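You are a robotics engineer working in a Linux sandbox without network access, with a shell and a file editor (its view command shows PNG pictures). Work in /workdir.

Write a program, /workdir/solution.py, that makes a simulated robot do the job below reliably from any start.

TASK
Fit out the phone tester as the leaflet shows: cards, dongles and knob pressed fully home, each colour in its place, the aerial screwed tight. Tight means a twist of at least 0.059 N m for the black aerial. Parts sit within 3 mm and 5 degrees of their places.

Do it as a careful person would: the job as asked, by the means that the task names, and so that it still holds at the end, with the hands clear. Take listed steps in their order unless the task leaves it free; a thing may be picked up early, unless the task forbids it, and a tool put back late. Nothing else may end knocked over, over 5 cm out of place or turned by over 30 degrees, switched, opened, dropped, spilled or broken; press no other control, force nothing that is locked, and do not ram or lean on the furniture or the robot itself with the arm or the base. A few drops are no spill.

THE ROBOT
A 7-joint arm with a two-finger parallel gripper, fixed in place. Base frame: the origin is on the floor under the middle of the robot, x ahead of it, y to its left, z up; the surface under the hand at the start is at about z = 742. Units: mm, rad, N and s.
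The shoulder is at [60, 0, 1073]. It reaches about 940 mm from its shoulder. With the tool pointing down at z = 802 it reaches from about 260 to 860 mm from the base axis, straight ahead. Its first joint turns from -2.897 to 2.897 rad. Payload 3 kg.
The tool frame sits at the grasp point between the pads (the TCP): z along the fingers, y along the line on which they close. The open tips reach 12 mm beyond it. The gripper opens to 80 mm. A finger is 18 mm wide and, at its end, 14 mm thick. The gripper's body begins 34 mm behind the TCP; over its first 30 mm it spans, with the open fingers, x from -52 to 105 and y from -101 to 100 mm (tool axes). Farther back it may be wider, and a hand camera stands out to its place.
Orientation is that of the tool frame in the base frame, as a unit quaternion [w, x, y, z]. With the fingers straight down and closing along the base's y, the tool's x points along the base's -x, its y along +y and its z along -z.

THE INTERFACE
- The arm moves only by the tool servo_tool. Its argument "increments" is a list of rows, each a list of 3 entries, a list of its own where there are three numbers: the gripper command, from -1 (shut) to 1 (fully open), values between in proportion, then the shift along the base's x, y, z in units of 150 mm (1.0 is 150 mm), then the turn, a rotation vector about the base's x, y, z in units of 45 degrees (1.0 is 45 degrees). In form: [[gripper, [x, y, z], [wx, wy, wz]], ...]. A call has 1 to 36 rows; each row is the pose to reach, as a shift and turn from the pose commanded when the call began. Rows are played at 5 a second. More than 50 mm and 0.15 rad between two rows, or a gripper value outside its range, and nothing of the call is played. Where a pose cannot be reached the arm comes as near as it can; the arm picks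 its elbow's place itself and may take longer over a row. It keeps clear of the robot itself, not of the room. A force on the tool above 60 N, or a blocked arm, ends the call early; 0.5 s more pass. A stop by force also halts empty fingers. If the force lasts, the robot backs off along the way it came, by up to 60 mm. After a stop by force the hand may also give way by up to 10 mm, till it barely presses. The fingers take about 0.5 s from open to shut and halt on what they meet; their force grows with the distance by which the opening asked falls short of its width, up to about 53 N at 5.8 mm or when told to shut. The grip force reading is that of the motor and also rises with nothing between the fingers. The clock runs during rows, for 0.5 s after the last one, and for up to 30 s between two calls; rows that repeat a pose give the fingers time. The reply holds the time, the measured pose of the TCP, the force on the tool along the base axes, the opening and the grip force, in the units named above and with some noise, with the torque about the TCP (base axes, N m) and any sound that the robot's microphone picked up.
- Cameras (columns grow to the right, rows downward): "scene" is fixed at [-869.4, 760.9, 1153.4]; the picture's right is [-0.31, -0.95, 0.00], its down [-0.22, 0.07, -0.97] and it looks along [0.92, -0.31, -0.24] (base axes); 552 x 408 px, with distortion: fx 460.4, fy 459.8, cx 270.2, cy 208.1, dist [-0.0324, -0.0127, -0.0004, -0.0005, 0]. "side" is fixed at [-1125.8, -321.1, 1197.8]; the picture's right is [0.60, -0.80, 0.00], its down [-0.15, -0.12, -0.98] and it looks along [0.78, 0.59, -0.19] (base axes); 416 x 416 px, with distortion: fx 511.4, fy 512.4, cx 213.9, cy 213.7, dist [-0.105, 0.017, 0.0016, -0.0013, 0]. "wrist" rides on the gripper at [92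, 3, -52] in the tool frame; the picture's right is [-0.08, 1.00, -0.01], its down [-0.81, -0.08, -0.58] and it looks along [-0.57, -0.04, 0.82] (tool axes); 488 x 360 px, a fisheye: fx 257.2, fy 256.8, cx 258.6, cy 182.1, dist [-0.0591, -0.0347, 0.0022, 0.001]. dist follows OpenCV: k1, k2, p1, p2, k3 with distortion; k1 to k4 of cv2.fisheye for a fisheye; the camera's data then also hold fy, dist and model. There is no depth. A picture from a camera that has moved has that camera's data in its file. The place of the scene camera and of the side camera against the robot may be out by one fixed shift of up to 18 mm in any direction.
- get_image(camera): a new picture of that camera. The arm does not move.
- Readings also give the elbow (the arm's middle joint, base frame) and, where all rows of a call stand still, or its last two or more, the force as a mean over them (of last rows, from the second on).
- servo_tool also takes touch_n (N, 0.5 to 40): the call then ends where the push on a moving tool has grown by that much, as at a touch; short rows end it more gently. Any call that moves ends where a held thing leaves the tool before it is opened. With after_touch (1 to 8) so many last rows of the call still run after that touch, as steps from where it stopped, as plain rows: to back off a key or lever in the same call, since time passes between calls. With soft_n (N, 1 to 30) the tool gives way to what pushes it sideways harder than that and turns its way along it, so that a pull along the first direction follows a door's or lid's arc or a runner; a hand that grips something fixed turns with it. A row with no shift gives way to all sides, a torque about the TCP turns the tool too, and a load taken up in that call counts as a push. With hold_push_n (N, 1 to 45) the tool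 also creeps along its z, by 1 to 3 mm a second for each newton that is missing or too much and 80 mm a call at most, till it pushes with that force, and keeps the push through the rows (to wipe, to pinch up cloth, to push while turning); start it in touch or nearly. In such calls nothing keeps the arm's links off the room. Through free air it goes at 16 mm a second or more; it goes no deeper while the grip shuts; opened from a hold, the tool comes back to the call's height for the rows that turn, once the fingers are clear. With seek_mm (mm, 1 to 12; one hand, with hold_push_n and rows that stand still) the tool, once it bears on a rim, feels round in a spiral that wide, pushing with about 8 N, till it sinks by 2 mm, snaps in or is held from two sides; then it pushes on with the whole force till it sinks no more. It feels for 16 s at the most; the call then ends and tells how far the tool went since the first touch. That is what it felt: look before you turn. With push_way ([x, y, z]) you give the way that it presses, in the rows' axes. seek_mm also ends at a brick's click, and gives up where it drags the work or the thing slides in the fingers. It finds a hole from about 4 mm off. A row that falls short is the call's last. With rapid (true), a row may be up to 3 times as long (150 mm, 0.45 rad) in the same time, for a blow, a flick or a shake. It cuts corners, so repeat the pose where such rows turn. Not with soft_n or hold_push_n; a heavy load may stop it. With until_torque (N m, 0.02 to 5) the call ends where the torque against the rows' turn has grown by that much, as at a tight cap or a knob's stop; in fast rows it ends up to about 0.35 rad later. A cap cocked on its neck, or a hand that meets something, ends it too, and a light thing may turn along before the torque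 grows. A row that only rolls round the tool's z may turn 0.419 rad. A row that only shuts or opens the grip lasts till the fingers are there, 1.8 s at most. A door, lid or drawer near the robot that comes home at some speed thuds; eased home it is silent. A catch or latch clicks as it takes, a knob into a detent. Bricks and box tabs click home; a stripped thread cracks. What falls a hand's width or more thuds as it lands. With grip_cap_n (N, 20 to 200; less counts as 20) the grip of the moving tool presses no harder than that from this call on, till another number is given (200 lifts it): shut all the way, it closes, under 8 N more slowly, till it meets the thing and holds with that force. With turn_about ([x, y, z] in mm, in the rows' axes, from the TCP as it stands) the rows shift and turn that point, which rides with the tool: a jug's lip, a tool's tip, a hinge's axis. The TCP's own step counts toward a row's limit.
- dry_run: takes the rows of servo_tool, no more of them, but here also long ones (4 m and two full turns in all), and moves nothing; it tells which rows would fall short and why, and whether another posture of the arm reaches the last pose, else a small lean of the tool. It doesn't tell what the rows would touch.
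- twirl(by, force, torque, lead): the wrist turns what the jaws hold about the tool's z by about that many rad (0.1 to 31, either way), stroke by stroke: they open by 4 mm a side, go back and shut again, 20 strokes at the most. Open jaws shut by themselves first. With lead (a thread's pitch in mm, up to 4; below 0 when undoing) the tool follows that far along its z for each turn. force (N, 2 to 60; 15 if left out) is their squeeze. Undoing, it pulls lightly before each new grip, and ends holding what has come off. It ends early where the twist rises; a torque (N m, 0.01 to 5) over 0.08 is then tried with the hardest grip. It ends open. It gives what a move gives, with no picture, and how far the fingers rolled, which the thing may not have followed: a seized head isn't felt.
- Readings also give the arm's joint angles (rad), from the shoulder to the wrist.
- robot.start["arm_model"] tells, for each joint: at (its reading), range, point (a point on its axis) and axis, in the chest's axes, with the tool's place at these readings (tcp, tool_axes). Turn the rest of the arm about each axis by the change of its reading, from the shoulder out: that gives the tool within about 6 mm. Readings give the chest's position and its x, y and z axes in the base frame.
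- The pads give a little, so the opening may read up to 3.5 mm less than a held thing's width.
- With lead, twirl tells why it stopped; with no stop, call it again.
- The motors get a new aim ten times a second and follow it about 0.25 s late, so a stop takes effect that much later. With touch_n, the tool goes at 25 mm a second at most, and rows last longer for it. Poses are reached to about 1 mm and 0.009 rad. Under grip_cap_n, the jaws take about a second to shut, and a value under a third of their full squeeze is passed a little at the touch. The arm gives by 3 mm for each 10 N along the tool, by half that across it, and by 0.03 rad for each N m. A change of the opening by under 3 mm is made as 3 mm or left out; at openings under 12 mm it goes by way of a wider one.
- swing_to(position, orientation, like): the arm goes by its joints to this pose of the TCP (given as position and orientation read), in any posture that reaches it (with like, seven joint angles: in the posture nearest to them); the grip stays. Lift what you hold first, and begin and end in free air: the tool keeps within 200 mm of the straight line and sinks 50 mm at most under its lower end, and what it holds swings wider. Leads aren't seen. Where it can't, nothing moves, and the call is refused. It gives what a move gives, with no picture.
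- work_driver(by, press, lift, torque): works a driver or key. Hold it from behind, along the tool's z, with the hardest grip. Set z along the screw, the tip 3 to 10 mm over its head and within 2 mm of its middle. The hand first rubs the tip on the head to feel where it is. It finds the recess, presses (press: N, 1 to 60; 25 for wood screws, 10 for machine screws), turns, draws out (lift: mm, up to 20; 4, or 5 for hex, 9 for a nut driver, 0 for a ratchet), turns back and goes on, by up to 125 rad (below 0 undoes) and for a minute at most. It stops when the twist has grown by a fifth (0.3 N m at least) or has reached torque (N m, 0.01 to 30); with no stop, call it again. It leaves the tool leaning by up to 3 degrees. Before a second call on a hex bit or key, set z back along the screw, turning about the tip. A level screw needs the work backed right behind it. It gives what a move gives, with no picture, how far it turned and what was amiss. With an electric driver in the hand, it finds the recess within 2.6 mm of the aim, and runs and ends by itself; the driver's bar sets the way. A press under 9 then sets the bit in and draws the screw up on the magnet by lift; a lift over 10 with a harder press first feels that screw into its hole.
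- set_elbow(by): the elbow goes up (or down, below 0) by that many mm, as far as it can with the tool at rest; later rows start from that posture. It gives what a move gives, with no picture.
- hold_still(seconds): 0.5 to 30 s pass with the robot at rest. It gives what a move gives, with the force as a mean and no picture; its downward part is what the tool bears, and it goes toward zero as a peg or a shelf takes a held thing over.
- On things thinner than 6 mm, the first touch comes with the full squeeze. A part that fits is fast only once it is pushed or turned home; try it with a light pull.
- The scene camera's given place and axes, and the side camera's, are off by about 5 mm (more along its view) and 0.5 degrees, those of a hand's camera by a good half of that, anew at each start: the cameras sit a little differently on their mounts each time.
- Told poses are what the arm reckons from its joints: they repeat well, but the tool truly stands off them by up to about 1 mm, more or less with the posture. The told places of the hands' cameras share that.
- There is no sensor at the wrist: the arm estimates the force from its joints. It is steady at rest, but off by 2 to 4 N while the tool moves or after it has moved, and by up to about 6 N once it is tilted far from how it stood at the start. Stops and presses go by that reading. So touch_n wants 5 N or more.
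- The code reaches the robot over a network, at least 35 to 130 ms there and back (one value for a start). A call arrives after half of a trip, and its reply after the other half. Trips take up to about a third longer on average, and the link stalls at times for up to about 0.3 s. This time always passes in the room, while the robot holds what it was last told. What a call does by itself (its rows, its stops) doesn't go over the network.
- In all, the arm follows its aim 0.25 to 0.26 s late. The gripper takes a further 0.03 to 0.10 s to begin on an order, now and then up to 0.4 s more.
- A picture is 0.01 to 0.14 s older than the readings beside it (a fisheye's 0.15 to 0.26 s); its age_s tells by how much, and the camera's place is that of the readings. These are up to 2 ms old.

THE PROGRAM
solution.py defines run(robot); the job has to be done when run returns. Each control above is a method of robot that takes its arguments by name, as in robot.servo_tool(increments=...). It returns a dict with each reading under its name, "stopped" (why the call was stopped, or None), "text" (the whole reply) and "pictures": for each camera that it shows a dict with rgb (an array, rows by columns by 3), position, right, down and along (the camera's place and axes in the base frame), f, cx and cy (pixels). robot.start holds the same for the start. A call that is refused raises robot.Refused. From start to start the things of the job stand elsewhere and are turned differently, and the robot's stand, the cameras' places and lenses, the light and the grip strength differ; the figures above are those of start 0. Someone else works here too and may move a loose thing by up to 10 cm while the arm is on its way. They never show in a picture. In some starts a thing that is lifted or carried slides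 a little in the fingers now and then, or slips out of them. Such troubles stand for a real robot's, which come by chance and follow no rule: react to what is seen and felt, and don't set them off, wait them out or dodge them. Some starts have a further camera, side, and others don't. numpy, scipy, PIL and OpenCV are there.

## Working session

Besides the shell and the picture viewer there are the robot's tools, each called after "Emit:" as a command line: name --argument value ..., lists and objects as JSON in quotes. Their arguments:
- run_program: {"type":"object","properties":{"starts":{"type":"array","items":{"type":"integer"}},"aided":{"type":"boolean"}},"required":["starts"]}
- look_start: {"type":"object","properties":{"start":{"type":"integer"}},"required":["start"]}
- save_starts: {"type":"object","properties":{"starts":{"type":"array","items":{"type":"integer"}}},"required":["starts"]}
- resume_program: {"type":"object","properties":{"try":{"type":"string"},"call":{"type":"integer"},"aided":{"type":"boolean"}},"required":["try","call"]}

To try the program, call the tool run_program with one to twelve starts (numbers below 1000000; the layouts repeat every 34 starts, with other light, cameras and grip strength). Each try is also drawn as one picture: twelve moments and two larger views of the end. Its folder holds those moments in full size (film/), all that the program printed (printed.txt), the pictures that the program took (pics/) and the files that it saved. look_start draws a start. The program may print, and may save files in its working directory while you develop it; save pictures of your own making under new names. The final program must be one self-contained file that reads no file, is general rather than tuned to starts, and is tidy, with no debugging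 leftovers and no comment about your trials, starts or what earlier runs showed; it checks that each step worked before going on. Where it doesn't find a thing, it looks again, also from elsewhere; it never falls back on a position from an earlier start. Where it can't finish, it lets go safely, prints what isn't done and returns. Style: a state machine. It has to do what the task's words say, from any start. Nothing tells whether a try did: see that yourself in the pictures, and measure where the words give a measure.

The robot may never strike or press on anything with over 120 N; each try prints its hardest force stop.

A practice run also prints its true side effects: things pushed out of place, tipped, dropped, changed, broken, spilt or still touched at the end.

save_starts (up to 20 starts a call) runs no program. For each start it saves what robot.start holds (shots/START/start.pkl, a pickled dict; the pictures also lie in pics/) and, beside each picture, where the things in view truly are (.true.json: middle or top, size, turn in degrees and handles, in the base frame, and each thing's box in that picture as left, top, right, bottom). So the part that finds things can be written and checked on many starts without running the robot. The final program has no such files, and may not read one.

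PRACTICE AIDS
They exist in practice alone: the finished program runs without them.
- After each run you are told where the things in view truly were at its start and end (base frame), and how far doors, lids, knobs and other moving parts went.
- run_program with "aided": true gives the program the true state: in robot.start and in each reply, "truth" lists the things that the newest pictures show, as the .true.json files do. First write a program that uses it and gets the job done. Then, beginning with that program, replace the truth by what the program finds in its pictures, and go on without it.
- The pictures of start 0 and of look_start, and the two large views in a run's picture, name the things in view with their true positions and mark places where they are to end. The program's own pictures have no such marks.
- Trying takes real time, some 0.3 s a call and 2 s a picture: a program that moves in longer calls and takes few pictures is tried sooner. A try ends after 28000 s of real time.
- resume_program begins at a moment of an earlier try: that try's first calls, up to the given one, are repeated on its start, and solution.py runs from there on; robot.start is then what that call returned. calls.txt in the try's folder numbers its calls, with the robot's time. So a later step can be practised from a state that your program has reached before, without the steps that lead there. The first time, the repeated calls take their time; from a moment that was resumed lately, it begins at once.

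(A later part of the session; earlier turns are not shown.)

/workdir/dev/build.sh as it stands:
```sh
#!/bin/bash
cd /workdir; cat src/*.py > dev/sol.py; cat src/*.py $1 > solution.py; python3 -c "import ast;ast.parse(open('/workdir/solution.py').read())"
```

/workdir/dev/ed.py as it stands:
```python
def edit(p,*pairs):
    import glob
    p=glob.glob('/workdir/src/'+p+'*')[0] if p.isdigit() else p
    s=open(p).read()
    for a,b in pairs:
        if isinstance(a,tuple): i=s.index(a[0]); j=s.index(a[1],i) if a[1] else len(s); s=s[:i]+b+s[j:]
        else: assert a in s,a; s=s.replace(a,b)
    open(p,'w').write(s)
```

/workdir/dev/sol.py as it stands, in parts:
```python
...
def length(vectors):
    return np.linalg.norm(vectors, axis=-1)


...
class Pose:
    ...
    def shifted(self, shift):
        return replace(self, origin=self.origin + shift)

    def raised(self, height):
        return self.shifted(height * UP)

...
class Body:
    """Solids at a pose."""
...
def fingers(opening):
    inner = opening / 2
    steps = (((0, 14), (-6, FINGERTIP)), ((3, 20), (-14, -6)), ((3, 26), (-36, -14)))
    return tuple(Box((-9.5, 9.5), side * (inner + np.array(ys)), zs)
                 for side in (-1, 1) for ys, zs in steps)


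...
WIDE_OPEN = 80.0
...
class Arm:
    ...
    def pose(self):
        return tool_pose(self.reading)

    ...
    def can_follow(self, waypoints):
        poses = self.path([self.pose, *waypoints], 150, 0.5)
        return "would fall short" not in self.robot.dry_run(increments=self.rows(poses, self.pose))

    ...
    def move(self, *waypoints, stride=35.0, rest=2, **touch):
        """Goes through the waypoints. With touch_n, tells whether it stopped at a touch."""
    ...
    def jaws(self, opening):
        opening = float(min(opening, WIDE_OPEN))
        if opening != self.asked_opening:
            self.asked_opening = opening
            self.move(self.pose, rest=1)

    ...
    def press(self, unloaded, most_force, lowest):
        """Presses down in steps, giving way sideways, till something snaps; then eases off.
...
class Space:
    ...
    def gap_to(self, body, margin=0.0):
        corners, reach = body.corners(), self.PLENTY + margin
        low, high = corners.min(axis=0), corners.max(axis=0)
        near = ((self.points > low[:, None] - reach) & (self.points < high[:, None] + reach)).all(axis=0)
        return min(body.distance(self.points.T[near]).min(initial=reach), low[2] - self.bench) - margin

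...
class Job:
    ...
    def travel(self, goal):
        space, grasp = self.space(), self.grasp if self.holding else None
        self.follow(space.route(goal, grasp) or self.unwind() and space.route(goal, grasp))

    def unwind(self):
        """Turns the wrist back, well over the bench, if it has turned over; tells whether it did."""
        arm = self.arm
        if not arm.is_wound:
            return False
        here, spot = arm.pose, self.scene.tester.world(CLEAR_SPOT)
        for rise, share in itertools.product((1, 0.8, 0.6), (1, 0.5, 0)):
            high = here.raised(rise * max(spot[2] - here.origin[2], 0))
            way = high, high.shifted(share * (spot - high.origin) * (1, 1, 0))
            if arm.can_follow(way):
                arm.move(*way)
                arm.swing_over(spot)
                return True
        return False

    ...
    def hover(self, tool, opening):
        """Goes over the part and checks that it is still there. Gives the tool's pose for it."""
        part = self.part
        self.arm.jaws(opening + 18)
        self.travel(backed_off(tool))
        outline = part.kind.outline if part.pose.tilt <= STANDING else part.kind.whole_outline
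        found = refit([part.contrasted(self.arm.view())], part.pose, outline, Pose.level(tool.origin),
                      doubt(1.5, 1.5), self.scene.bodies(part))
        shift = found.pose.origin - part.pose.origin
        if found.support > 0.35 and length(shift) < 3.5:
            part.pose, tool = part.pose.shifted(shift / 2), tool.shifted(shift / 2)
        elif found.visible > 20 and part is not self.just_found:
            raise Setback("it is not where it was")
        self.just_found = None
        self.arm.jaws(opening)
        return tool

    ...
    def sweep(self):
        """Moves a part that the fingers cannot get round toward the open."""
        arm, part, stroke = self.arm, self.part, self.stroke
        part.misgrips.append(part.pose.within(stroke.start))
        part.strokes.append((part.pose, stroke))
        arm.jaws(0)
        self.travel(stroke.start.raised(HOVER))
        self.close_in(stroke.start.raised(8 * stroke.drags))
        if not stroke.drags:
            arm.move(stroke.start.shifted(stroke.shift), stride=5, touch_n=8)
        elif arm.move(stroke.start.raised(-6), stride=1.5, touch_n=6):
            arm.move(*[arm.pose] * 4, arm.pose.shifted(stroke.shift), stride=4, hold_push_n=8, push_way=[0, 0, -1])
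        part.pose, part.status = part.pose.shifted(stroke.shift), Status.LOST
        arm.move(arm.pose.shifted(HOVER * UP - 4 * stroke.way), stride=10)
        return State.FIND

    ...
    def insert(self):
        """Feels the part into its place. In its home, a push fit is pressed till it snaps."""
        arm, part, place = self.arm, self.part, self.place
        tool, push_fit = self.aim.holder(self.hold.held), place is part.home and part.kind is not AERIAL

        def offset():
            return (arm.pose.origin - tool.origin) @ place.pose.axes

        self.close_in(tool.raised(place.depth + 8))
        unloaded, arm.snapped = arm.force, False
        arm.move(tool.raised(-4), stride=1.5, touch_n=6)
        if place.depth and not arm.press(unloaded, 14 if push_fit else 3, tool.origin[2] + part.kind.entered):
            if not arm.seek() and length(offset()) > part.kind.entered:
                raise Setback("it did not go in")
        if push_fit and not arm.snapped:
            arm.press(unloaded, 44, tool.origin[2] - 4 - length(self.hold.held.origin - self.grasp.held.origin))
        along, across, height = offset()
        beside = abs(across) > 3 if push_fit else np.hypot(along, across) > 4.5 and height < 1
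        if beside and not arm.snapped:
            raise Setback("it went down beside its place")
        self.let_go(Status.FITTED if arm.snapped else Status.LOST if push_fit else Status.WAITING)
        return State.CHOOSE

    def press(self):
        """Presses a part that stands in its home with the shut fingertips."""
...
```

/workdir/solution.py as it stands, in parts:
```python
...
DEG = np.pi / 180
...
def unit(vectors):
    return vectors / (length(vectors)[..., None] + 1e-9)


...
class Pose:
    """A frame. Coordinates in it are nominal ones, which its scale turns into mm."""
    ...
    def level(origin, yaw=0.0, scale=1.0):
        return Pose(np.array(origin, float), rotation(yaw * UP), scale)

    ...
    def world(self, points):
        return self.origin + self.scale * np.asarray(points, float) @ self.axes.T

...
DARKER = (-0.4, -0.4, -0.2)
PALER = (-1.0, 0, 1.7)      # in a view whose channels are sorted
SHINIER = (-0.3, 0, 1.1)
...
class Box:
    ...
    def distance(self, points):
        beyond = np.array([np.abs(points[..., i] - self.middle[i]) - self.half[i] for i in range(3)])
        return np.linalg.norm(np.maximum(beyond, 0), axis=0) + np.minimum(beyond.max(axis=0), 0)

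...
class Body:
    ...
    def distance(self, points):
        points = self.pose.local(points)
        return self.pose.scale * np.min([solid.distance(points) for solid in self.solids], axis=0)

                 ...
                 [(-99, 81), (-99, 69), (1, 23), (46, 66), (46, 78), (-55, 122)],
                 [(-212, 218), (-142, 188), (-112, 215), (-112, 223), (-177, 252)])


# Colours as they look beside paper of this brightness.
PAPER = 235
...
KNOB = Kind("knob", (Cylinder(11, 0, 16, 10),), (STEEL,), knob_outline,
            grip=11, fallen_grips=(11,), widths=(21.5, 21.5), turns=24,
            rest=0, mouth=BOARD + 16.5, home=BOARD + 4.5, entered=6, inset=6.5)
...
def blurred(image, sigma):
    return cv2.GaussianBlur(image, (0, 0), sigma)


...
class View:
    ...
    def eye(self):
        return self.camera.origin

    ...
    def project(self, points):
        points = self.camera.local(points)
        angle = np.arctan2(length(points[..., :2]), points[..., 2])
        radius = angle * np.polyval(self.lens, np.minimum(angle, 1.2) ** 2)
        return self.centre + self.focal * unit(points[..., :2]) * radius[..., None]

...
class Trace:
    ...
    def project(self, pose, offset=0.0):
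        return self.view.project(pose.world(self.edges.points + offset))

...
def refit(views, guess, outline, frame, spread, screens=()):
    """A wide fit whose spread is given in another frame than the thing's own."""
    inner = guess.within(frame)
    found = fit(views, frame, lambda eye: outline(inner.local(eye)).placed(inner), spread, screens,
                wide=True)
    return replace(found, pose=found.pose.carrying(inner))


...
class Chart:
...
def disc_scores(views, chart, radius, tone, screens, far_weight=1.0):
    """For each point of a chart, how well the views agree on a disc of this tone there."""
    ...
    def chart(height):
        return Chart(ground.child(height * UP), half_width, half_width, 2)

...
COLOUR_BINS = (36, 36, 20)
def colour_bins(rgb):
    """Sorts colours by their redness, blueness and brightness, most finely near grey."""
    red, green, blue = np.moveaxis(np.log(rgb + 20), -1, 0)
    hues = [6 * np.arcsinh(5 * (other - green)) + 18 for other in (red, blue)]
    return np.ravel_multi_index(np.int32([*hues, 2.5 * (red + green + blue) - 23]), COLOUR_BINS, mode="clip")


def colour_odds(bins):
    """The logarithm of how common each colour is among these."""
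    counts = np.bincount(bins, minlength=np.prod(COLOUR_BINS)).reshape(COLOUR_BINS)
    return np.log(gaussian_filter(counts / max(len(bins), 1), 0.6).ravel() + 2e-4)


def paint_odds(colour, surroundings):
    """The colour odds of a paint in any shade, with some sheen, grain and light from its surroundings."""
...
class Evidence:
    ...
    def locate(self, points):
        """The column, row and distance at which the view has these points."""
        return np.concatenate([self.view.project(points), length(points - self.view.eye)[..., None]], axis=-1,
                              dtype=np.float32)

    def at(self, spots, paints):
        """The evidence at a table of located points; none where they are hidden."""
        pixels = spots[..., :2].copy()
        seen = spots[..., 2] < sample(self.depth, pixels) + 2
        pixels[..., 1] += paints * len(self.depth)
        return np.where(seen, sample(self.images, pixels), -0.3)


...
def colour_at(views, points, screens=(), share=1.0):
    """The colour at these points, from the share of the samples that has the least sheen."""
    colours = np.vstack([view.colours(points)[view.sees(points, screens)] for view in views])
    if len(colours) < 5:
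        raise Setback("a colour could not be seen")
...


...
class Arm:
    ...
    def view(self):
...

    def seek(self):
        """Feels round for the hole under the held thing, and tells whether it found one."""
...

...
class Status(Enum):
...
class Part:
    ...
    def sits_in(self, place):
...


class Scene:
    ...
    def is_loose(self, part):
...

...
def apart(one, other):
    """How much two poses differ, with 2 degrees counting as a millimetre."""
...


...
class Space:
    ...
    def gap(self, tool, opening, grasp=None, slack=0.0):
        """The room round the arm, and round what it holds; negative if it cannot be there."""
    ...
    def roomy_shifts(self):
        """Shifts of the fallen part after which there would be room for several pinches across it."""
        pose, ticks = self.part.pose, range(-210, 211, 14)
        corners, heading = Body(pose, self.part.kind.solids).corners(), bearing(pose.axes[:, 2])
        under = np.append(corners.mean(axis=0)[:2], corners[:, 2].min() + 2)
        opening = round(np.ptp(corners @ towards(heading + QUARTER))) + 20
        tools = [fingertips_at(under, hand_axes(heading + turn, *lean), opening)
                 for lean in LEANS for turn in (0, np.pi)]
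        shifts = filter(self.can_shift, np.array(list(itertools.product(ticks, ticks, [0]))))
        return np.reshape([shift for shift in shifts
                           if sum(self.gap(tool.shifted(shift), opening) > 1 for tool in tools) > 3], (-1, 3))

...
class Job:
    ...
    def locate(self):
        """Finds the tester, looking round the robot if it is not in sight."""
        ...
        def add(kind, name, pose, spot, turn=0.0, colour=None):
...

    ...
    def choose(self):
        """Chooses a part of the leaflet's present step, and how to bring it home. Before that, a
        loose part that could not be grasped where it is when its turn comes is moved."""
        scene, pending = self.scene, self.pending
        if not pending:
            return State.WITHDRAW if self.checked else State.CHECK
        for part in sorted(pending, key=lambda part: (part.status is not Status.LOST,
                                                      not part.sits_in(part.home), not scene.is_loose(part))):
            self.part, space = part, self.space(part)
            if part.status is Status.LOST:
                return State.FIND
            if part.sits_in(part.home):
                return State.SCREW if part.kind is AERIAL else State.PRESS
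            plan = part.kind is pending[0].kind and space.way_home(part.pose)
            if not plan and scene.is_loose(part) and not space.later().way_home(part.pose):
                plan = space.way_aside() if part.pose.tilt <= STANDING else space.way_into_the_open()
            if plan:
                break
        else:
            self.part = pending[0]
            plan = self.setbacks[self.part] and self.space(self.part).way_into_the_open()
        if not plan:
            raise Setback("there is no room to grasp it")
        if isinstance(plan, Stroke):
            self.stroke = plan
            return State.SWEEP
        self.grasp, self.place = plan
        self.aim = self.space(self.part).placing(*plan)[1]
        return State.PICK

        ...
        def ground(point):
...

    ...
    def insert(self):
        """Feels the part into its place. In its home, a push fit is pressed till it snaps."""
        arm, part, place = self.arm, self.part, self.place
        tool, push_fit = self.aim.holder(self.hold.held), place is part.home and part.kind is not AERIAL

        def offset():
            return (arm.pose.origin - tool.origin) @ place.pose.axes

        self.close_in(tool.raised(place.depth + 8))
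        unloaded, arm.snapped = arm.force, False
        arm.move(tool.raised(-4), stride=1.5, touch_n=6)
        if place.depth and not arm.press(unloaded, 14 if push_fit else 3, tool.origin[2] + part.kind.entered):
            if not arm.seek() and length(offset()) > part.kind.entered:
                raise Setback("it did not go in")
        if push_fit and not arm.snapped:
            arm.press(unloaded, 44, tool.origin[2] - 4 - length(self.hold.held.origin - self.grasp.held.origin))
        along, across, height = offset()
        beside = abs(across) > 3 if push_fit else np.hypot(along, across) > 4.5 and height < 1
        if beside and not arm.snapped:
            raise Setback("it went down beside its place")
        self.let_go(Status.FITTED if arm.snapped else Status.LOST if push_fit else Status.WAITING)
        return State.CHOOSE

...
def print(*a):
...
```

```bash
cd /workdir && cat src/40_finders.py
```

```text
# ---------------------------------------------------------------------------------------------
# Finding the things
# ---------------------------------------------------------------------------------------------

def spot_tester(view):
    """A rough pose of the tester, a dark board with two rows of pale sockets, or None."""
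    camera = view.camera
    level = ROUGH_BENCH_HEIGHT + BOARD + 5
    middle = camera.origin + camera.axes[:, 2] * (level - camera.origin[2]) / camera.axes[2, 2]
    chart = Chart(Pose.level(middle), 510, 510, 3)
    red, seen = blurred(view.colours(chart.points)[..., 0], 0.9), view.sees(chart.points)
    case = [(rectangle(0, 0, 235, 165), 1), (rectangle(0, 0, *BOARD_SIZE), 0)]
    sockets = [(rectangle(0, 0, 176, 108), 0)] + [
        (rectangle(*box.middle[:2], *2 * box.half[:2]), 1) for box in CARD_SOCKETS + USB_SOCKETS]
    _, rough = best_of(chart.peak(chart.likeness(red, seen, case, yaw) / 2
                                  + chart.likeness(red, seen, sockets, yaw), yaw)
                       for yaw in np.arange(0, 360, 7.5) * DEG)
    pitch = COLUMNS[1] - COLUMNS[0]
    found = best_fit(fit([view], rough.child((shift, 0, -BOARD - 5), turn), tester_outline,
                         doubt(7, 6, 5, yaw=3, size=0.05), wide=True)
                     for shift in (-pitch, 0, pitch) for turn in (0, np.pi))
    return found.pose if found.support > 0.8 else None


def find_rack(views, tester, kind, screens):
    """The fit of the dark block in which parts of this kind stand."""
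    width, depth, height = 2 * kind.rack[0].half
    patches = [(rectangle(0, 0, width + 50, depth + 30), 1), (rectangle(0, 0, width, depth), 0)]
    chart = Chart(tester.child((0, 0, height - 4)), 350, 210, 3)
    seen = np.array([view.sees(chart.points, screens) for view in views])
    shades = np.array([view.colours(chart.points).min(axis=2) for view in views])
    shade = (shades * seen).sum(axis=0) / np.maximum(seen.sum(axis=0), 1)
    yaws = np.arange(-90, 90, 5) * DEG
    scores = np.array([chart.likeness(shade, seen.sum(axis=0) > 2, patches, yaw) for yaw in yaws])
    fits = []
    for cell, rough in chart.peaks(scores.max(axis=0), 5, 40):
        rough = rough.child((0, 0, 4 - height), yaws[scores.argmax(axis=0)[cell]])
        parts = [Body(rough.child((0, y, kind.rest)), kind.solids) for y in SEATS]
        fits.append(fit(views, rough, outline_of(kind.rack, DARKER, 5), doubt(9, 4, yaw=2),
                        screens + parts, wide=True))
    return best_fit(fits)


def find_leaflet(view, tester):
    """The fit of the leaflet, which stands behind the tester, by its dark drawings."""
    patches = [(rectangle(0, 145, 440, 270), 1)] + [(corners, 0) for corners in DARK_DRAWINGS]
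    bench, scored = tester.origin[2], []
    for back, yaw in itertools.product(range(60, 286, 25), np.arange(-24, 25, 8) * DEG):
        stand = replace(tester, scale=1.0).child((0, back, 0), yaw)
        chart = Chart(sheet_of(stand).child((0, 138, 0)), 420, 156, 6)
        shade, seen = view.colours(chart.points).mean(axis=2), view.sees(chart.points)
        on_bench = np.abs(chart.points[..., 2] - bench) < 16
        scored += [chart.peak(chart.likeness(shade, seen, patches, 0, size) * on_bench, 0, size)
                   for size in (0.85, 0.93, 1.01, 1.09)]
    _, rough = best_of(scored)
    stretch = (bench - view.eye[2]) / (rough.origin[2] - view.eye[2])
    rough = Pose(view.eye + stretch * (rough.origin - view.eye), rough.axes, rough.scale * stretch)
    return fit([view], rough, leaflet_outline, doubt(5, 5, 1, yaw=3, size=0.03), wide=True)


def disc_scores(views, chart, radius, tone, screens, far_weight=1.0):
    """For each point of a chart, how well the views agree on a disc of this tone there."""
    total, weight = 0.0, 8 * (1 + far_weight)
    for view in views:
        image = blurred(view.colours(chart.points) @ np.float32(tone), 0.7)
        seen, to_eye = view.sees(chart.points, screens), (view.eye - chart.points) @ chart.pose.axes
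        for way in towards(np.arange(0, 360, 22.5) * DEG):
            inner, outer = (np.round(-way[1::-1] * (radius + side) / chart.cell).astype(int) for side in (-2, 2))
            step = np.roll(image, inner, (0, 1)) - np.roll(image, outer, (0, 1))
            counts = np.roll(seen, outer, (0, 1)) * np.where(to_eye @ way > 0, 1, far_weight)
            total, weight = total + counts * step / (np.abs(step) + 10), weight + counts
    return total / weight


def find_standing(views, ground, half_width, kind, screens):
    """The fit of a round part that stands on this ground: the knob is known by its top's near
    rim, the aerial as a pile of dark discs."""
    def chart(height):
        return Chart(ground.child(height * UP), half_width, half_width, 2)

    scores = (disc_scores(views, chart(KNOB.top), 10.2, PALER, screens, 0.1) if kind is KNOB else
              sum(disc_scores(views, chart(height), 4.5, DARKER, screens) / 4 for height in (20, 35, 50, 65)))
    fits = [(scores[cell], fit(views, rough, kind.outline, doubt(1.5, 1.5), screens, wide=True))
            for cell, rough in chart(0).peaks(scores, 5, 15)]
    return best_of((2 * score + found.support, found) for score, found in fits)[1]


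COLOUR_BINS = (36, 36, 20)


def colour_bins(rgb):
    """Sorts colours by their redness, blueness and brightness, most finely near grey."""
    red, green, blue = np.moveaxis(np.log(rgb + 20), -1, 0)
    hues = [6 * np.arcsinh(5 * (other - green)) + 18 for other in (red, blue)]
    return np.ravel_multi_index(np.int32([*hues, 2.5 * (red + green + blue) - 23]), COLOUR_BINS, mode="clip")


def colour_odds(bins):
    """The logarithm of how common each colour is among these."""
    counts = np.bincount(bins, minlength=np.prod(COLOUR_BINS)).reshape(COLOUR_BINS)
    return np.log(gaussian_filter(counts / max(len(bins), 1), 0.6).ravel() + 2e-4)


def paint_odds(colour, surroundings):
    """The colour odds of a paint in any shade, with some sheen, grain and light from its surroundings."""
    draws = np.random.default_rng(0)
    shade, sheen, tint = draws.uniform(size=(3, 6000, 1))
    looks = colour + 0.8 * (2 * tint - 1) ** 3 * (surroundings * np.mean(colour) / np.mean(surroundings) - colour)
    grain = draws.normal(0, 1.5 + 0.01 * np.max(colour) + 0.04 * np.ptp(colour), looks.shape)
    return colour_odds(colour_bins(np.clip(looks * (0.5 + 1.2 * shade ** 1.5) + 50 * sheen ** 4 - 6 + grain, 0, 255)))


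class Evidence:
    """For each paint of a part, how much likelier each pixel of a view is to show that paint
    than what is known to lie behind it."""

    def __init__(self, view, ground, paints, bodies):
        rays, bins = view.rays(), colour_bins(blurred(view.rgb, 0.6))
        depths = np.array([(ground.origin[2] - view.eye[2]) / np.minimum(rays[..., 2], -0.01)]
                          + [body.entry(view.eye, rays) for body in bodies])
        free = (view.field > 0) & np.isinf(view.hand.entry(view.eye, rays, 1.5))
        behind, heights = depths.argmin(axis=0), view.eye[2] + depths.min(axis=0) * rays[..., 2]
        bare = free & (behind == behind[free].min())
        bench = np.median(view.rgb[bare], axis=0)
        usual = np.maximum(colour_odds(bins[bare]), paint_odds(0.7 * bench, bench) - 1.6)[bins] - (behind > 0)
        for (index, body), top in itertools.product(enumerate(bodies, 1), (False, True)):
            # The part may cover much of a face, so only colours that most strips of it have count.
            face = free & (behind == index) & ((heights > body.corners()[:, 2].max() - 1) == top)
            strips = [strip for pixels in (bins[face], bins.T[face.T])
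                      for strip in np.array_split(pixels, 1 if body.solids is SHEET else 5) if len(strip)]
            if strips:
                odds = np.quantile([colour_odds(strip)[bins[face]] for strip in strips], 0.3, axis=0)
                usual[face] = np.maximum(usual[face], odds)
        images = np.float32([np.clip(paint_odds(paint, bench)[bins] - usual, -2.5, 1.5) for paint in paints])
        broad = blurred(np.where(free, images[0], -1), 25 * view.focal[0] / length(view.eye - ground.origin))
        self.view, self.depth = view, np.float32(depths.min(axis=0) * free)
        self.images = np.vstack(images - 1.5 * np.maximum(broad + 0.5, 0))

    def locate(self, points):
        """The column, row and distance at which the view has these points."""
        return np.concatenate([self.view.project(points), length(points - self.view.eye)[..., None]], axis=-1,
                              dtype=np.float32)

    def at(self, spots, paints):
        """The evidence at a table of located points; none where they are hidden."""
        pixels = spots[..., :2].copy()
        seen = spots[..., 2] < sample(self.depth, pixels) + 2
        pixels[..., 1] += paints * len(self.depth)
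        return np.where(seen, sample(self.images, pixels), -0.3)


class Match:
    """Finds the poses in which a part covers most of the evidence for it."""

    def __init__(self, views, ground, half_width, part, bodies):
        self.kind, self.size, self.draws = part.kind, ground.scale, np.random.default_rng(0)
        self.evidence = [Evidence(view, ground, part.paints, bodies) for view in views]
        solids = self.kind.solids
        facets = [(point - self.kind.middle, normal, paint) for paint, solid in enumerate(solids)
                  for point, normal in solid.facets(6.5)
                  if all(other.distance(point + unit(normal)) > 0 for other in solids if other is not solid)]
        self.points, self.normals, self.paints = (np.float32(column) for column in zip(*facets))
        self.normals *= 4 / length(self.normals).sum() / len(views)
        cell = 2 + half_width / 150
        floor = Chart(replace(ground, scale=1.0), half_width, half_width, cell).points
        self.cells = np.array([floor + height * UP for height in np.arange(1, 110, cell)])
        block = np.array([sum(some.at(some.locate(layer), 0) for some in self.evidence) for layer in self.cells])
        self.promise = gaussian_filter(block, 3 / cell) - gaussian_filter(block, 14 / cell) / 2
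        for sheet in (body for body in bodies if body.solids is SHEET):
            self.promise[sheet.pose.local(self.cells)[..., 2] < 3] = -np.inf

    def scores(self, middles, axes):
        """The evidence that the part covers at each of these poses, over its mean area."""
        ways, total = self.size * axes.transpose(0, 2, 1), 0.0
        for some in self.evidence:
            middle = some.locate(middles[:, None])
            spots = middle + self.points @ ((some.locate(middles[:, None] + ways) - middle))
            facing = np.float32(ways @ unit(some.view.eye - middles)[..., None])[..., 0] @ self.normals.T
            total = total + (np.maximum(facing, 0) * some.at(spots, self.paints)).sum(axis=1)
        return total

    def score(self, pose):
        return self.scores(pose.world(self.kind.middle)[None], pose.axes[None])[0]

    def take_best_pose(self):
        """Breeds the best pose round the most promising spot, and rules that spot out."""
        spot, draws, count = self.cells.reshape(-1, 3)[self.promise.argmax()], self.draws, 2000
        middles = spot + draws.normal(0, 0.15 * self.kind.top, (4 * count, 3))
        turns = Rotation.from_quat(draws.normal(size=(4 * count, 4)))
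        for shake, keep in zip(np.geomspace(5, 0.3, 12), np.geomspace(300, 15, 12).astype(int)):
            best = np.argsort(-self.scores(middles, turns.as_matrix()))[:keep]
            pose = Pose(middles[best[0]], turns[best[0]].as_matrix(), self.size)
            parents, flips = draws.choice(best, count), np.eye(12, 3)[draws.integers(12, size=count)] * np.pi
            middles = middles[parents] + draws.normal(0, shake, (count, 3))
            turns = (turns[parents] * Rotation.from_rotvec(flips)
                     * Rotation.from_rotvec(draws.normal(0, shake / 15, (count, 3))))
        self.promise[np.minimum(length(self.cells - spot), length(self.cells - pose.origin)) < 30] = -np.inf
        return pose.child(-self.kind.middle)


def level_under(point, ground, bodies):
    """The height of the bench, or of what stands on it, under a point."""
    return max(ground.origin[2], *(point[2] - body.entry(point, -UP) for body in bodies))


def bore_score(views, knob, screens):
    """Positive if the views of the knob's underside show the dark bore, negative if they do not."""
    scores = [0.0]
    for view in views:
        if unit(knob.local(view.eye))[2] < -0.25 and view.sees(knob.origin[None], screens)[0]:
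            bore, face = (view.colours(knob.world(ring(radius, 0, ANY_TONE, 12).points)).mean(axis=1)
                          for radius in (1.5, 6.5))
            scores.append(0.85 - np.percentile(bore, 25) / (np.percentile(face, 25) + 1))
    return np.mean(scores)


def fit_in_home(views, part, bodies, most_rise=2.0):
    """The fit of a part that stands in its home, or up to so much higher."""
    screens = [body for body in bodies if part.kind is not KNOB or body.solids is not TESTER_FITTINGS]
    return fit([part.contrasted(view) for view in views], part.home.pose.raised(most_rise / 2),
               part.kind.outline, doubt(0.5, 0.5, most_rise / 4), screens, wide=True)


def fit_knob(views, middle, ground, bodies):
    """The fit of a knob that stands or lies about here."""
    def best(poses, spread):
        fits = (refit(views, pose, KNOB.whole_outline, Pose.level(middle), spread, bodies) for pose in poses)
        return max(fits, key=lambda found: found.support + bore_score(views, found.pose, bodies))

    turns = [(0, 0), (0, 180)] + [(yaw, 90) for yaw in range(0, 360, 20)]
    poses = [Pose(middle, hand_axes(*np.radians(turn)), ground.scale).child(-KNOB.middle) for turn in turns]
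    level = level_under(middle, ground, bodies)
    found = best([KNOB.settled(pose, level) for pose in poses], doubt(2, 2, 0.3, yaw=5))
    return best([found.pose, *poses], doubt(2, 2, 2.5, 8, 8, 5)) if level > ground.origin[2] else found


def find_knob(views, ground, half_width, part, bodies, _seats):
    """The merit and the pose of the knob, which has a pale patch however it lies."""
    on_shaft = fit_in_home(views, part, bodies, part.home.depth)
    if on_shaft.support > 0.68:
        return 1.0, on_shaft.pose
    greys, heights, layers, found = [part.contrasted(view) for view in views], (17, 30, 43, 56), [], []
    for height in heights:
        chart = Chart(ground.child(height * UP), half_width, half_width, 2)
        room = np.min([body.distance(chart.points - 6 * UP) for body in bodies if body.solids is not SHEET],
                      axis=0, initial=height - 6)
        scores = disc_scores(views, chart, 9, SHINIER, bodies) + disc_scores(greys, chart, 10, PALER, bodies, 0.1)
        layers.append(scores / 2 * (room > 6) * (room < 20))
    scores, best_layer = np.max(layers, axis=0), np.argmax(layers, axis=0)
    for cell, spot in Chart(ground, half_width, half_width, 2).peaks(scores, 3, 25):
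        knob = fit_knob(views, spot.world((heights[best_layer[cell]] - 6) * UP), ground, bodies)
        found.append((scores[cell] + knob.support * min(knob.visible / (25 * len(views)), 1) - 0.03, knob.pose))
    return best_of(found)


def find_part(views, ground, half_width, part, bodies, seats):
    """The merit and the pose of a part that sits in its home or one of these seats, or lies in
    any way within so far of a spot on the bench. Poses in which it would rest get some credit."""
    kind, match = part.kind, Match(views, ground, half_width, part, bodies)

    def judged(pose, spread=doubt(1.2, 1.2, 1.2, 3, 3, 3), credit=0.0):
        found = refit(views, pose, kind.whole_outline, Pose.level(pose.world(kind.middle)), spread, bodies)
        sunk = np.clip(ground.origin[2] - 1 - Body(found.pose, kind.solids).corners()[:, 2].min(), 0, 3)
        support = found.support * min(found.visible / (30 * len(views)), 1)
        return support + 0.45 * match.score(found.pose) - 0.05 * sunk + credit, found.pose

    turns, leans = ((0, np.pi), (-22, 22)) if kind is CARD else ((0,), ())
    seated = [place.pose.child(yaw=turn) for place in (part.home, *seats) for turn in turns]
    cocked = [pose.turned(lean * DEG * pose.axes[:, 1], pose.origin).raised(6)
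              for pose in seated[:2] for lean in leans]
    _, rough = best_of(judged(pose) for pose in [match.take_best_pose() for _ in range(3)] + cocked)
    middle = rough.world(kind.middle)
    level = level_under(middle, ground, bodies)
    alike = [rough.turned(np.pi * rough.axes @ turn, middle)
             for turn in (0 * UP, UP / 4, UP / 2, -UP / 4, *np.eye(3))]
    propped = any(body.distance(Body(rough, kind.solids).surface()).min() < 5 for body in bodies)
    found = ([judged(pose, credit=-0.1 * (not propped)) for pose in alike]
             + [judged(kind.settled(pose, level), doubt(1.5, 1.5, 0.3, yaw=4), 0.12) for pose in alike]
             + [judged(pose, doubt(0.5, 0.5, 1.5, 1, 1), 0.17) for pose in seated])
    if best_of(found)[0] < 1:       # its colour tells little, so its edges have to lead
        lying = [Pose(middle, hand_axes(yaw * DEG, QUARTER), ground.scale).child(-kind.middle, roll)
                 for yaw in range(0, 360, 30) for roll in (0, QUARTER)]
        found += [judged(kind.settled(pose, level), doubt(8, 8, 0.3, yaw=8), 0.12) for pose in lying]
    return best_of(found)


def lattice(xs, ys, zs):
    """Points that fill a block, given by its extent along each axis."""
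    ticks = [np.unique(np.linspace(np.min(span), np.max(span), 5)) for span in (xs, ys, zs)]
    return np.stack(np.meshgrid(*ticks), axis=-1).reshape(-1, 3)


def colour_at(views, points, screens=(), share=1.0):
    """The colour at these points, from the share of the samples that has the least sheen."""
    colours = np.vstack([view.colours(points)[view.sees(points, screens)] for view in views])
    if len(colours) < 5:
        raise Setback("a colour could not be seen")
    return np.median(colours[np.argsort(colours.min(axis=1))[:int(share * len(colours))]], axis=0)


def name_colours(colours, white, palette):
    """Gives each colour its own name from the palette."""
    def features(rgb):
        logs = np.log(np.array(rgb, float) + 15)
        brightness = logs.mean(axis=1, keepdims=True)
        return np.hstack([logs - brightness, 0.5 * (brightness - brightness.mean())])

    cost = length(features(PAPER * np.array(colours) / white)[:, None]
                  - features(list(palette.values()))) ** 2
    rows, names = linear_sum_assignment(cost)
    if cost[rows, names].sum() > 0.55 * cost.mean() * len(rows):
        raise Setback("the colours could not be told apart")
    return [list(palette)[name] for name in names]


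def tab_turn(views, card, height, screens=()):
    """0 if the white tab is at the +x end of this card's top, else half a turn."""
    ends = [colour_at(views, card.child(yaw=turn).world(lattice((15.5, 18.5), (-1.5, 1.5), height)),
                      screens).min() for turn in (0, np.pi)]
    return 0.0 if ends[0] > ends[1] else np.pi


def read_plan(view, leaflet):
    """From the leaflet's view from above: the paper's white, and for cards and for dongles the
    colour, spot and turn of each."""
    sheet = sheet_of(leaflet)
    border = Edges.polygon(rectangle(0, 0, 199, 130), 0, DARKER, 8)
    drawing = fit([view], replace(sheet.child((*PLAN_MIDDLE, 0)), scale=sheet.scale * PLAN_SCALE),
                  lambda _eye: border, doubt(2, 2, 2, yaw=0.5), wide=True).sure("the view from above")
    white, plan = colour_at([view], drawing.world(lattice((-80, 80), (-88, -74), 0))), {}
    for kind, row in ((CARD, CARD_ROW), (DONGLE, DONGLE_ROW)):
        tops = [drawing.child((x, row, 0), QUARTER) for x in COLUMNS]
        patch = lattice((-0.25, 0.25), (-0.17, 0.17), 0) * (*kind.widths[::-1], 0)
        names = name_colours([colour_at([view], top.world(patch)) for top in tops], white, kind.palette)
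        plan[kind] = [(name, (x, row), QUARTER + (kind is CARD and tab_turn([view], top, 0)))
                      for name, x, top in zip(names, COLUMNS, tops)]
    return white, plan


def read_rack(views, rack, kind, white):
    """For each colour's name, the pose of that part in the rack and how it looks."""
    poses = [rack.child((0, y, kind.rest)) for y in SEATS]
    patch = lattice((-0.25, 0.25), 0, (30, 47)) * (kind.widths[1], 0, 1)
    colours = [colour_at(views, pose.world(patch), [Body(other, kind.solids) for other in poses if other is not pose], 0.6)
               for pose in poses]
    if kind is CARD:
        poses = [pose.child(yaw=tab_turn(views, pose, 47)) for pose in poses]
    return dict(zip(name_colours(colours, white, kind.palette), zip(poses, colours)))
```

```bash
cd /workdir && cd dev && python3 - <<'E'
from ed import edit
edit('70',
('''    def unwind(self):''','''    def set_jaws(self, opening):
        """Sets the empty jaws, once the hand is high enough for the fingers to move freely."""
        arm, space = self.arm, self.space()
        swept = sum((fingers(round(width)) for width in np.linspace(arm.opening, opening, 5)), ())
        rise = next((rise for rise in range(0, 81, 10)
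                     if space.gap_to(Body(arm.pose.raised(rise), swept)) > 6), 0)
        if rise and arm.can_follow([arm.pose.raised(rise)]):
            arm.move(arm.pose.raised(rise), stride=10)
        arm.jaws(opening)

    def unwind(self):'''),
('''        self.unwind()
        arm.jaws(WIDE_OPEN)''','''        self.unwind()
        self.set_jaws(WIDE_OPEN)'''),
('self.arm.jaws(opening + 18)','self.set_jaws(opening + 18)'),
('''        arm.jaws(0)
        self.travel(stroke.start''','''        self.set_jaws(0)
        self.travel(stroke.start'''),
('''        arm.jaws(0)
        self.travel(tool.raised(part.home''','''        self.set_jaws(0)
        self.travel(tool.raised(part.home'''),
('''            arm.move(*[arm.pose] * 4, arm.pose.shifted(stroke.shift), stride=4, hold_push_n=8, push_way=[0, 0, -1])''',
'''            arm.move(*[arm.pose] * 4, arm.pose.shifted(stroke.shift), stride=4,
                     hold_push_n=8, push_way=[0, 0, -1])'''),
('''            arm.press(unloaded, 44, tool.origin[2] - 4 - length(self.hold.held.origin - self.grasp.held.origin))''',
'''            slid = length(self.hold.held.origin - self.grasp.held.origin)
            arm.press(unloaded, 44, tool.origin[2] - 4 - slid)'''))
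E
cd ..; awk 'length>108 {print FILENAME": "FNR": "$0}' src/*.py; python3 -m pyflakes --version; python3 -m black --version; python3 -m pycodestyle --version
```

```text
src/20_models.py: 167: FOREARM = tuple(Box((-280, end), (-130, 130), (-half, half)) for end, half in ((20, 58), (37, 48), (48, 37), (54, 20)))
src/40_finders.py: 68:             inner, outer = (np.round(-way[1::-1] * (radius + side) / chart.cell).astype(int) for side in (-2, 2))
src/40_finders.py: 82:               sum(disc_scores(views, chart(height), 4.5, DARKER, screens) / 4 for height in (20, 35, 50, 65)))
src/40_finders.py: 95:     return np.ravel_multi_index(np.int32([*hues, 2.5 * (red + green + blue) - 23]), COLOUR_BINS, mode="clip")
src/40_finders.py: 108:     looks = colour + 0.8 * (2 * tint - 1) ** 3 * (surroundings * np.mean(colour) / np.mean(surroundings) - colour)
src/40_finders.py: 110:     return colour_odds(colour_bins(np.clip(looks * (0.5 + 1.2 * shade ** 1.5) + 50 * sheen ** 4 - 6 + grain, 0, 255)))
src/40_finders.py: 125:         usual = np.maximum(colour_odds(bins[bare]), paint_odds(0.7 * bench, bench) - 1.6)[bins] - (behind > 0)
src/40_finders.py: 134:         images = np.float32([np.clip(paint_odds(paint, bench)[bins] - usual, -2.5, 1.5) for paint in paints])
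src/40_finders.py: 135:         broad = blurred(np.where(free, images[0], -1), 25 * view.focal[0] / length(view.eye - ground.origin))
src/40_finders.py: 141:         return np.concatenate([self.view.project(points), length(points - self.view.eye)[..., None]], axis=-1,
src/40_finders.py: 161:                   if all(other.distance(point + unit(normal)) > 0 for other in solids if other is not solid)]
src/40_finders.py: 167:         block = np.array([sum(some.at(some.locate(layer), 0) for some in self.evidence) for layer in self.cells])
src/40_finders.py: 193:             parents, flips = draws.choice(best, count), np.eye(12, 3)[draws.integers(12, size=count)] * np.pi
src/40_finders.py: 227:         fits = (refit(views, pose, KNOB.whole_outline, Pose.level(middle), spread, bodies) for pose in poses)
src/40_finders.py: 247:         scores = disc_scores(views, chart, 9, SHINIER, bodies) + disc_scores(greys, chart, 10, PALER, bodies, 0.1)
src/40_finders.py: 252:         found.append((scores[cell] + knob.support * min(knob.visible / (25 * len(views)), 1) - 0.03, knob.pose))
src/40_finders.py: 344:     colours = [colour_at(views, pose.world(patch), [Body(other, kind.solids) for other in poses if other is not pose], 0.6)
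src/60_plan.py: 235:             turn = (np.ptp(across) > high - low + 3) * np.arcsin(0.99 * abs(tool.axes[:, 1] @ pose.axes[:, 2]))
src/60_plan.py: 313:                            if sum(self.gap(tool.shifted(shift), opening) > 1 for tool in tools) > 3], (-1, 3))
src/60_plan.py: 340:         futile = Counter(stroke.drags for pose, stroke in self.part.strokes if apart(pose, self.part.pose) < 12)
src/70_job.py: 118:         for swerve, tilt, back in itertools.product(np.arange(-180, 180, 20) * DEG, (0, 0.2, -0.2, 0.4, 0.6),
src/70_job.py: 249:                                                       not part.sits_in(part.home), not scene.is_loose(part))):
src/70_job.py: 364:         if place.depth and not arm.press(unloaded, 14 if push_fit else 3, tool.origin[2] + part.kind.entered):
python3.13: No module named pyflakes
python3.13: No module named black
python3.13: No module named pycodestyle
```

```bash
cd /workdir/dev && python3 - <<'E'
from ed import edit
edit('20',('''FOREARM = tuple(Box((-280, end), (-130, 130), (-half, half)) for end, half in ((20, 58), (37, 48), (48, 37), (54, 20)))''',
'''FOREARM = tuple(Box((-280, end), (-130, 130), (-half, half))
                for end, half in ((20, 58), (37, 48), (48, 37), (54, 20)))'''),
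('''(-177, 252)])


# Colours''','''(-177, 252)])

# Colours'''))
edit('40',
('''            inner, outer = (np.round(-way[1::-1] * (radius + side) / chart.cell).astype(int) for side in (-2, 2))''',
'''            inner, outer = (np.round(-way[1::-1] * (radius + side) / chart.cell).astype(int)
                            for side in (-2, 2))'''),
('''    scores = (disc_scores(views, chart(KNOB.top), 10.2, PALER, screens, 0.1) if kind is KNOB else
              sum(disc_scores(views, chart(height), 4.5, DARKER, screens) / 4 for height in (20, 35, 50, 65)))''',
'''    if kind is KNOB:
        scores = disc_scores(views, chart(KNOB.top), 10.2, PALER, screens, 0.1)
    else:
        scores = np.mean([disc_scores(views, chart(height), 4.5, DARKER, screens)
                          for height in (20, 35, 50, 65)], axis=0)'''),
('''    return np.ravel_multi_index(np.int32([*hues, 2.5 * (red + green + blue) - 23]), COLOUR_BINS, mode="clip")''',
'''    brightness = 2.5 * (red + green + blue) - 23
    return np.ravel_multi_index(np.int32([*hues, brightness]), COLOUR_BINS, mode="clip")'''),
('''    looks = colour + 0.8 * (2 * tint - 1) ** 3 * (surroundings * np.mean(colour) / np.mean(surroundings) - colour)''',
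'''    glow = surroundings * np.mean(colour) / np.mean(surroundings)
    looks = colour + 0.8 * (2 * tint - 1) ** 3 * (glow - colour)'''),
('''    return colour_odds(colour_bins(np.clip(looks * (0.5 + 1.2 * shade ** 1.5) + 50 * sheen ** 4 - 6 + grain, 0, 255)))''',
'''    looks = looks * (0.5 + 1.2 * shade ** 1.5) + 50 * sheen ** 4 - 6 + grain
    return colour_odds(colour_bins(np.clip(looks, 0, 255)))'''),
('''        usual = np.maximum(colour_odds(bins[bare]), paint_odds(0.7 * bench, bench) - 1.6)[bins] - (behind > 0)''',
'''        shadows = paint_odds(0.7 * bench, bench) - 1.6
        usual = np.maximum(colour_odds(bins[bare]), shadows)[bins] - (behind > 0)'''),
('''        images = np.float32([np.clip(paint_odds(paint, bench)[bins] - usual, -2.5, 1.5) for paint in paints])
        broad = blurred(np.where(free, images[0], -1), 25 * view.focal[0] / length(view.eye - ground.origin))''',
'''        images = np.float32([paint_odds(paint, bench)[bins] - usual for paint in paints]).clip(-2.5, 1.5)
        pixels_per_mm = view.focal[0] / length(view.eye - ground.origin)
        broad = blurred(np.where(free, images[0], -1), 25 * pixels_per_mm)'''),
('''        return np.concatenate([self.view.project(points), length(points - self.view.eye)[..., None]], axis=-1,
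                              dtype=np.float32)''',
'''        distances = length(points - self.view.eye)[..., None]
        return np.concatenate([self.view.project(points), distances], axis=-1, dtype=np.float32)'''),
('''                  if all(other.distance(point + unit(normal)) > 0 for other in solids if other is not solid)]''',
'''                  if all(other is solid or other.distance(point + unit(normal)) > 0 for other in solids)]'''),
('''        block = np.array([sum(some.at(some.locate(layer), 0) for some in self.evidence) for layer in self.cells])''',
'''        block = np.array([sum(some.at(some.locate(layer), 0) for some in self.evidence)
                          for layer in self.cells])'''),
('''            parents, flips = draws.choice(best, count), np.eye(12, 3)[draws.integers(12, size=count)] * np.pi''',
'''            parents = draws.choice(best, count)
            flips = np.eye(12, 3)[draws.integers(12, size=count)] * np.pi'''),
('''        fits = (refit(views, pose, KNOB.whole_outline, Pose.level(middle), spread, bodies) for pose in poses)''',
'''        fits = (refit(views, pose, KNOB.whole_outline, Pose.level(middle), spread, bodies)
                for pose in poses)'''),
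('''        scores = disc_scores(views, chart, 9, SHINIER, bodies) + disc_scores(greys, chart, 10, PALER, bodies, 0.1)''',
'''        scores = (disc_scores(views, chart, 9, SHINIER, bodies)
                  + disc_scores(greys, chart, 10, PALER, bodies, 0.1))'''),
('''        found.append((scores[cell] + knob.support * min(knob.visible / (25 * len(views)), 1) - 0.03, knob.pose))''',
'''        support = knob.support * min(knob.visible / (25 * len(views)), 1)
        found.append((scores[cell] + support - 0.03, knob.pose))'''),
('''    colours = [colour_at(views, pose.world(patch), [Body(other, kind.solids) for other in poses if other is not pose], 0.6)
               for pose in poses]''',
'''    colours = [colour_at(views, pose.world(patch),
                         [Body(other, kind.solids) for other in poses if other is not pose], 0.6)
               for pose in poses]'''))
edit('60',
('''            turn = (np.ptp(across) > high - low + 3) * np.arcsin(0.99 * abs(tool.axes[:, 1] @ pose.axes[:, 2]))''',
'''            skew = np.arcsin(0.99 * abs(tool.axes[:, 1] @ pose.axes[:, 2]))
            turn = skew if np.ptp(across) > high - low + 3 else 0.0'''),
('''        return np.reshape([shift for shift in shifts
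                           if sum(self.gap(tool.shifted(shift), opening) > 1 for tool in tools) > 3], (-1, 3))''',
'''        roomy = [shift for shift in shifts
                 if sum(self.gap(tool.shifted(shift), opening) > 1 for tool in tools) > 3]
        return np.reshape(roomy, (-1, 3))'''),
('''        futile = Counter(stroke.drags for pose, stroke in self.part.strokes if apart(pose, self.part.pose) < 12)''',
'''        futile = Counter(stroke.drags for pose, stroke in self.part.strokes
                         if apart(pose, self.part.pose) < 12)'''))
edit('70',
('''        for swerve, tilt, back in itertools.product(np.arange(-180, 180, 20) * DEG, (0, 0.2, -0.2, 0.4, 0.6),
                                                    (0, 50, 120)):''',
'''        for swerve, tilt, back in itertools.product(np.arange(-180, 180, 20) * DEG,
                                                    (0, 0.2, -0.2, 0.4, 0.6), (0, 50, 120)):'''),
('''        for part in sorted(pending, key=lambda part: (part.status is not Status.LOST,
                                                      not part.sits_in(part.home), not scene.is_loose(part))):
''','''
        def precedence(part):
            return part.status is not Status.LOST, not part.sits_in(part.home), not scene.is_loose(part)

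        for part in sorted(pending, key=precedence):
'''),
('''        if place.depth and not arm.press(unloaded, 14 if push_fit else 3, tool.origin[2] + part.kind.entered):
            if not arm.seek() and length(offset()) > part.kind.entered:''',
'''        entered = part.kind.entered
        if place.depth and not arm.press(unloaded, 14 if push_fit else 3, tool.origin[2] + entered):
            if not arm.seek() and length(offset()) > entered:'''))
E
cd ..; dev/build.sh; awk 'length>108 {print FILENAME": "FNR": "$0}' src/*.py
python3 - <<'E'
import ast,re
s=open('/workdir/solution.py').read(); t=ast.parse(s)
names=set()
for n in ast.walk(t):
    if isinstance(n,(ast.FunctionDef,ast.ClassDef)): names.add(n.name)
for n in t.body:
    if isinstance(n,ast.Assign):
        for x in ast.walk(n):
            if isinstance(x,ast.Name) and isinstance(x.ctx,ast.Store): names.add(x.id)
    if isinstance(n,(ast.Import,ast.ImportFrom)):
        for a in n.names: names.add(a.asname or a.name)
print('unused',[n for n in names if len(re.findall(r'\b'+n+r'\b',s))<2])
# unused locals / params
for f in ast.walk(t):
    if isinstance(f,ast.FunctionDef):
        st={x.id for x in ast.walk(f) if isinstance(x,ast.Name) and isinstance(x.ctx,ast.Store)}|{a.arg for a in f.args.args}
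        ld={x.id for x in ast.walk(f) if isinstance(x,ast.Name) and isinstance(x.ctx,ast.Load)}
        u=[x for x in st-ld if not x.startswith('_') and x!='self']
        if u: print(f.name,u)
L=s.split('\n')
for n in t.body:
    if isinstance(n,(ast.FunctionDef,ast.ClassDef)):
        i=min([n.lineno]+[d.lineno for d in n.decorator_list])-1
        if (L[i-1] or L[i-2] or not L[i-3]) and not L[i-2].startswith('# --'): print('blank',n.name)
print(len(L), repr(s[-60:]))
E
grep -n -i "start [0-9]\|trial\|debug\|todo\|run 0" solution.py
```

```text
unused ['choose', 'screw', 'withdraw', 'find', 'pick', 'recover', 'insert', 'lay', 'inventory', 'check', 'carry']
2124 '    return State.END\n\n\ndef run(robot):\n    Job(robot).run()\n'
```

```bash
cd /workdir && sed -i "s/^DROP = .*/DROP = {}  # {'card':.2,'dongle':.3,'knob':.7,'aerial':.6}; MOST_SETBACKS = 7; MOST_STEPS = 60/" dev/tail.py && grep -c "dev recorder" solution.py
```

```text
0
```

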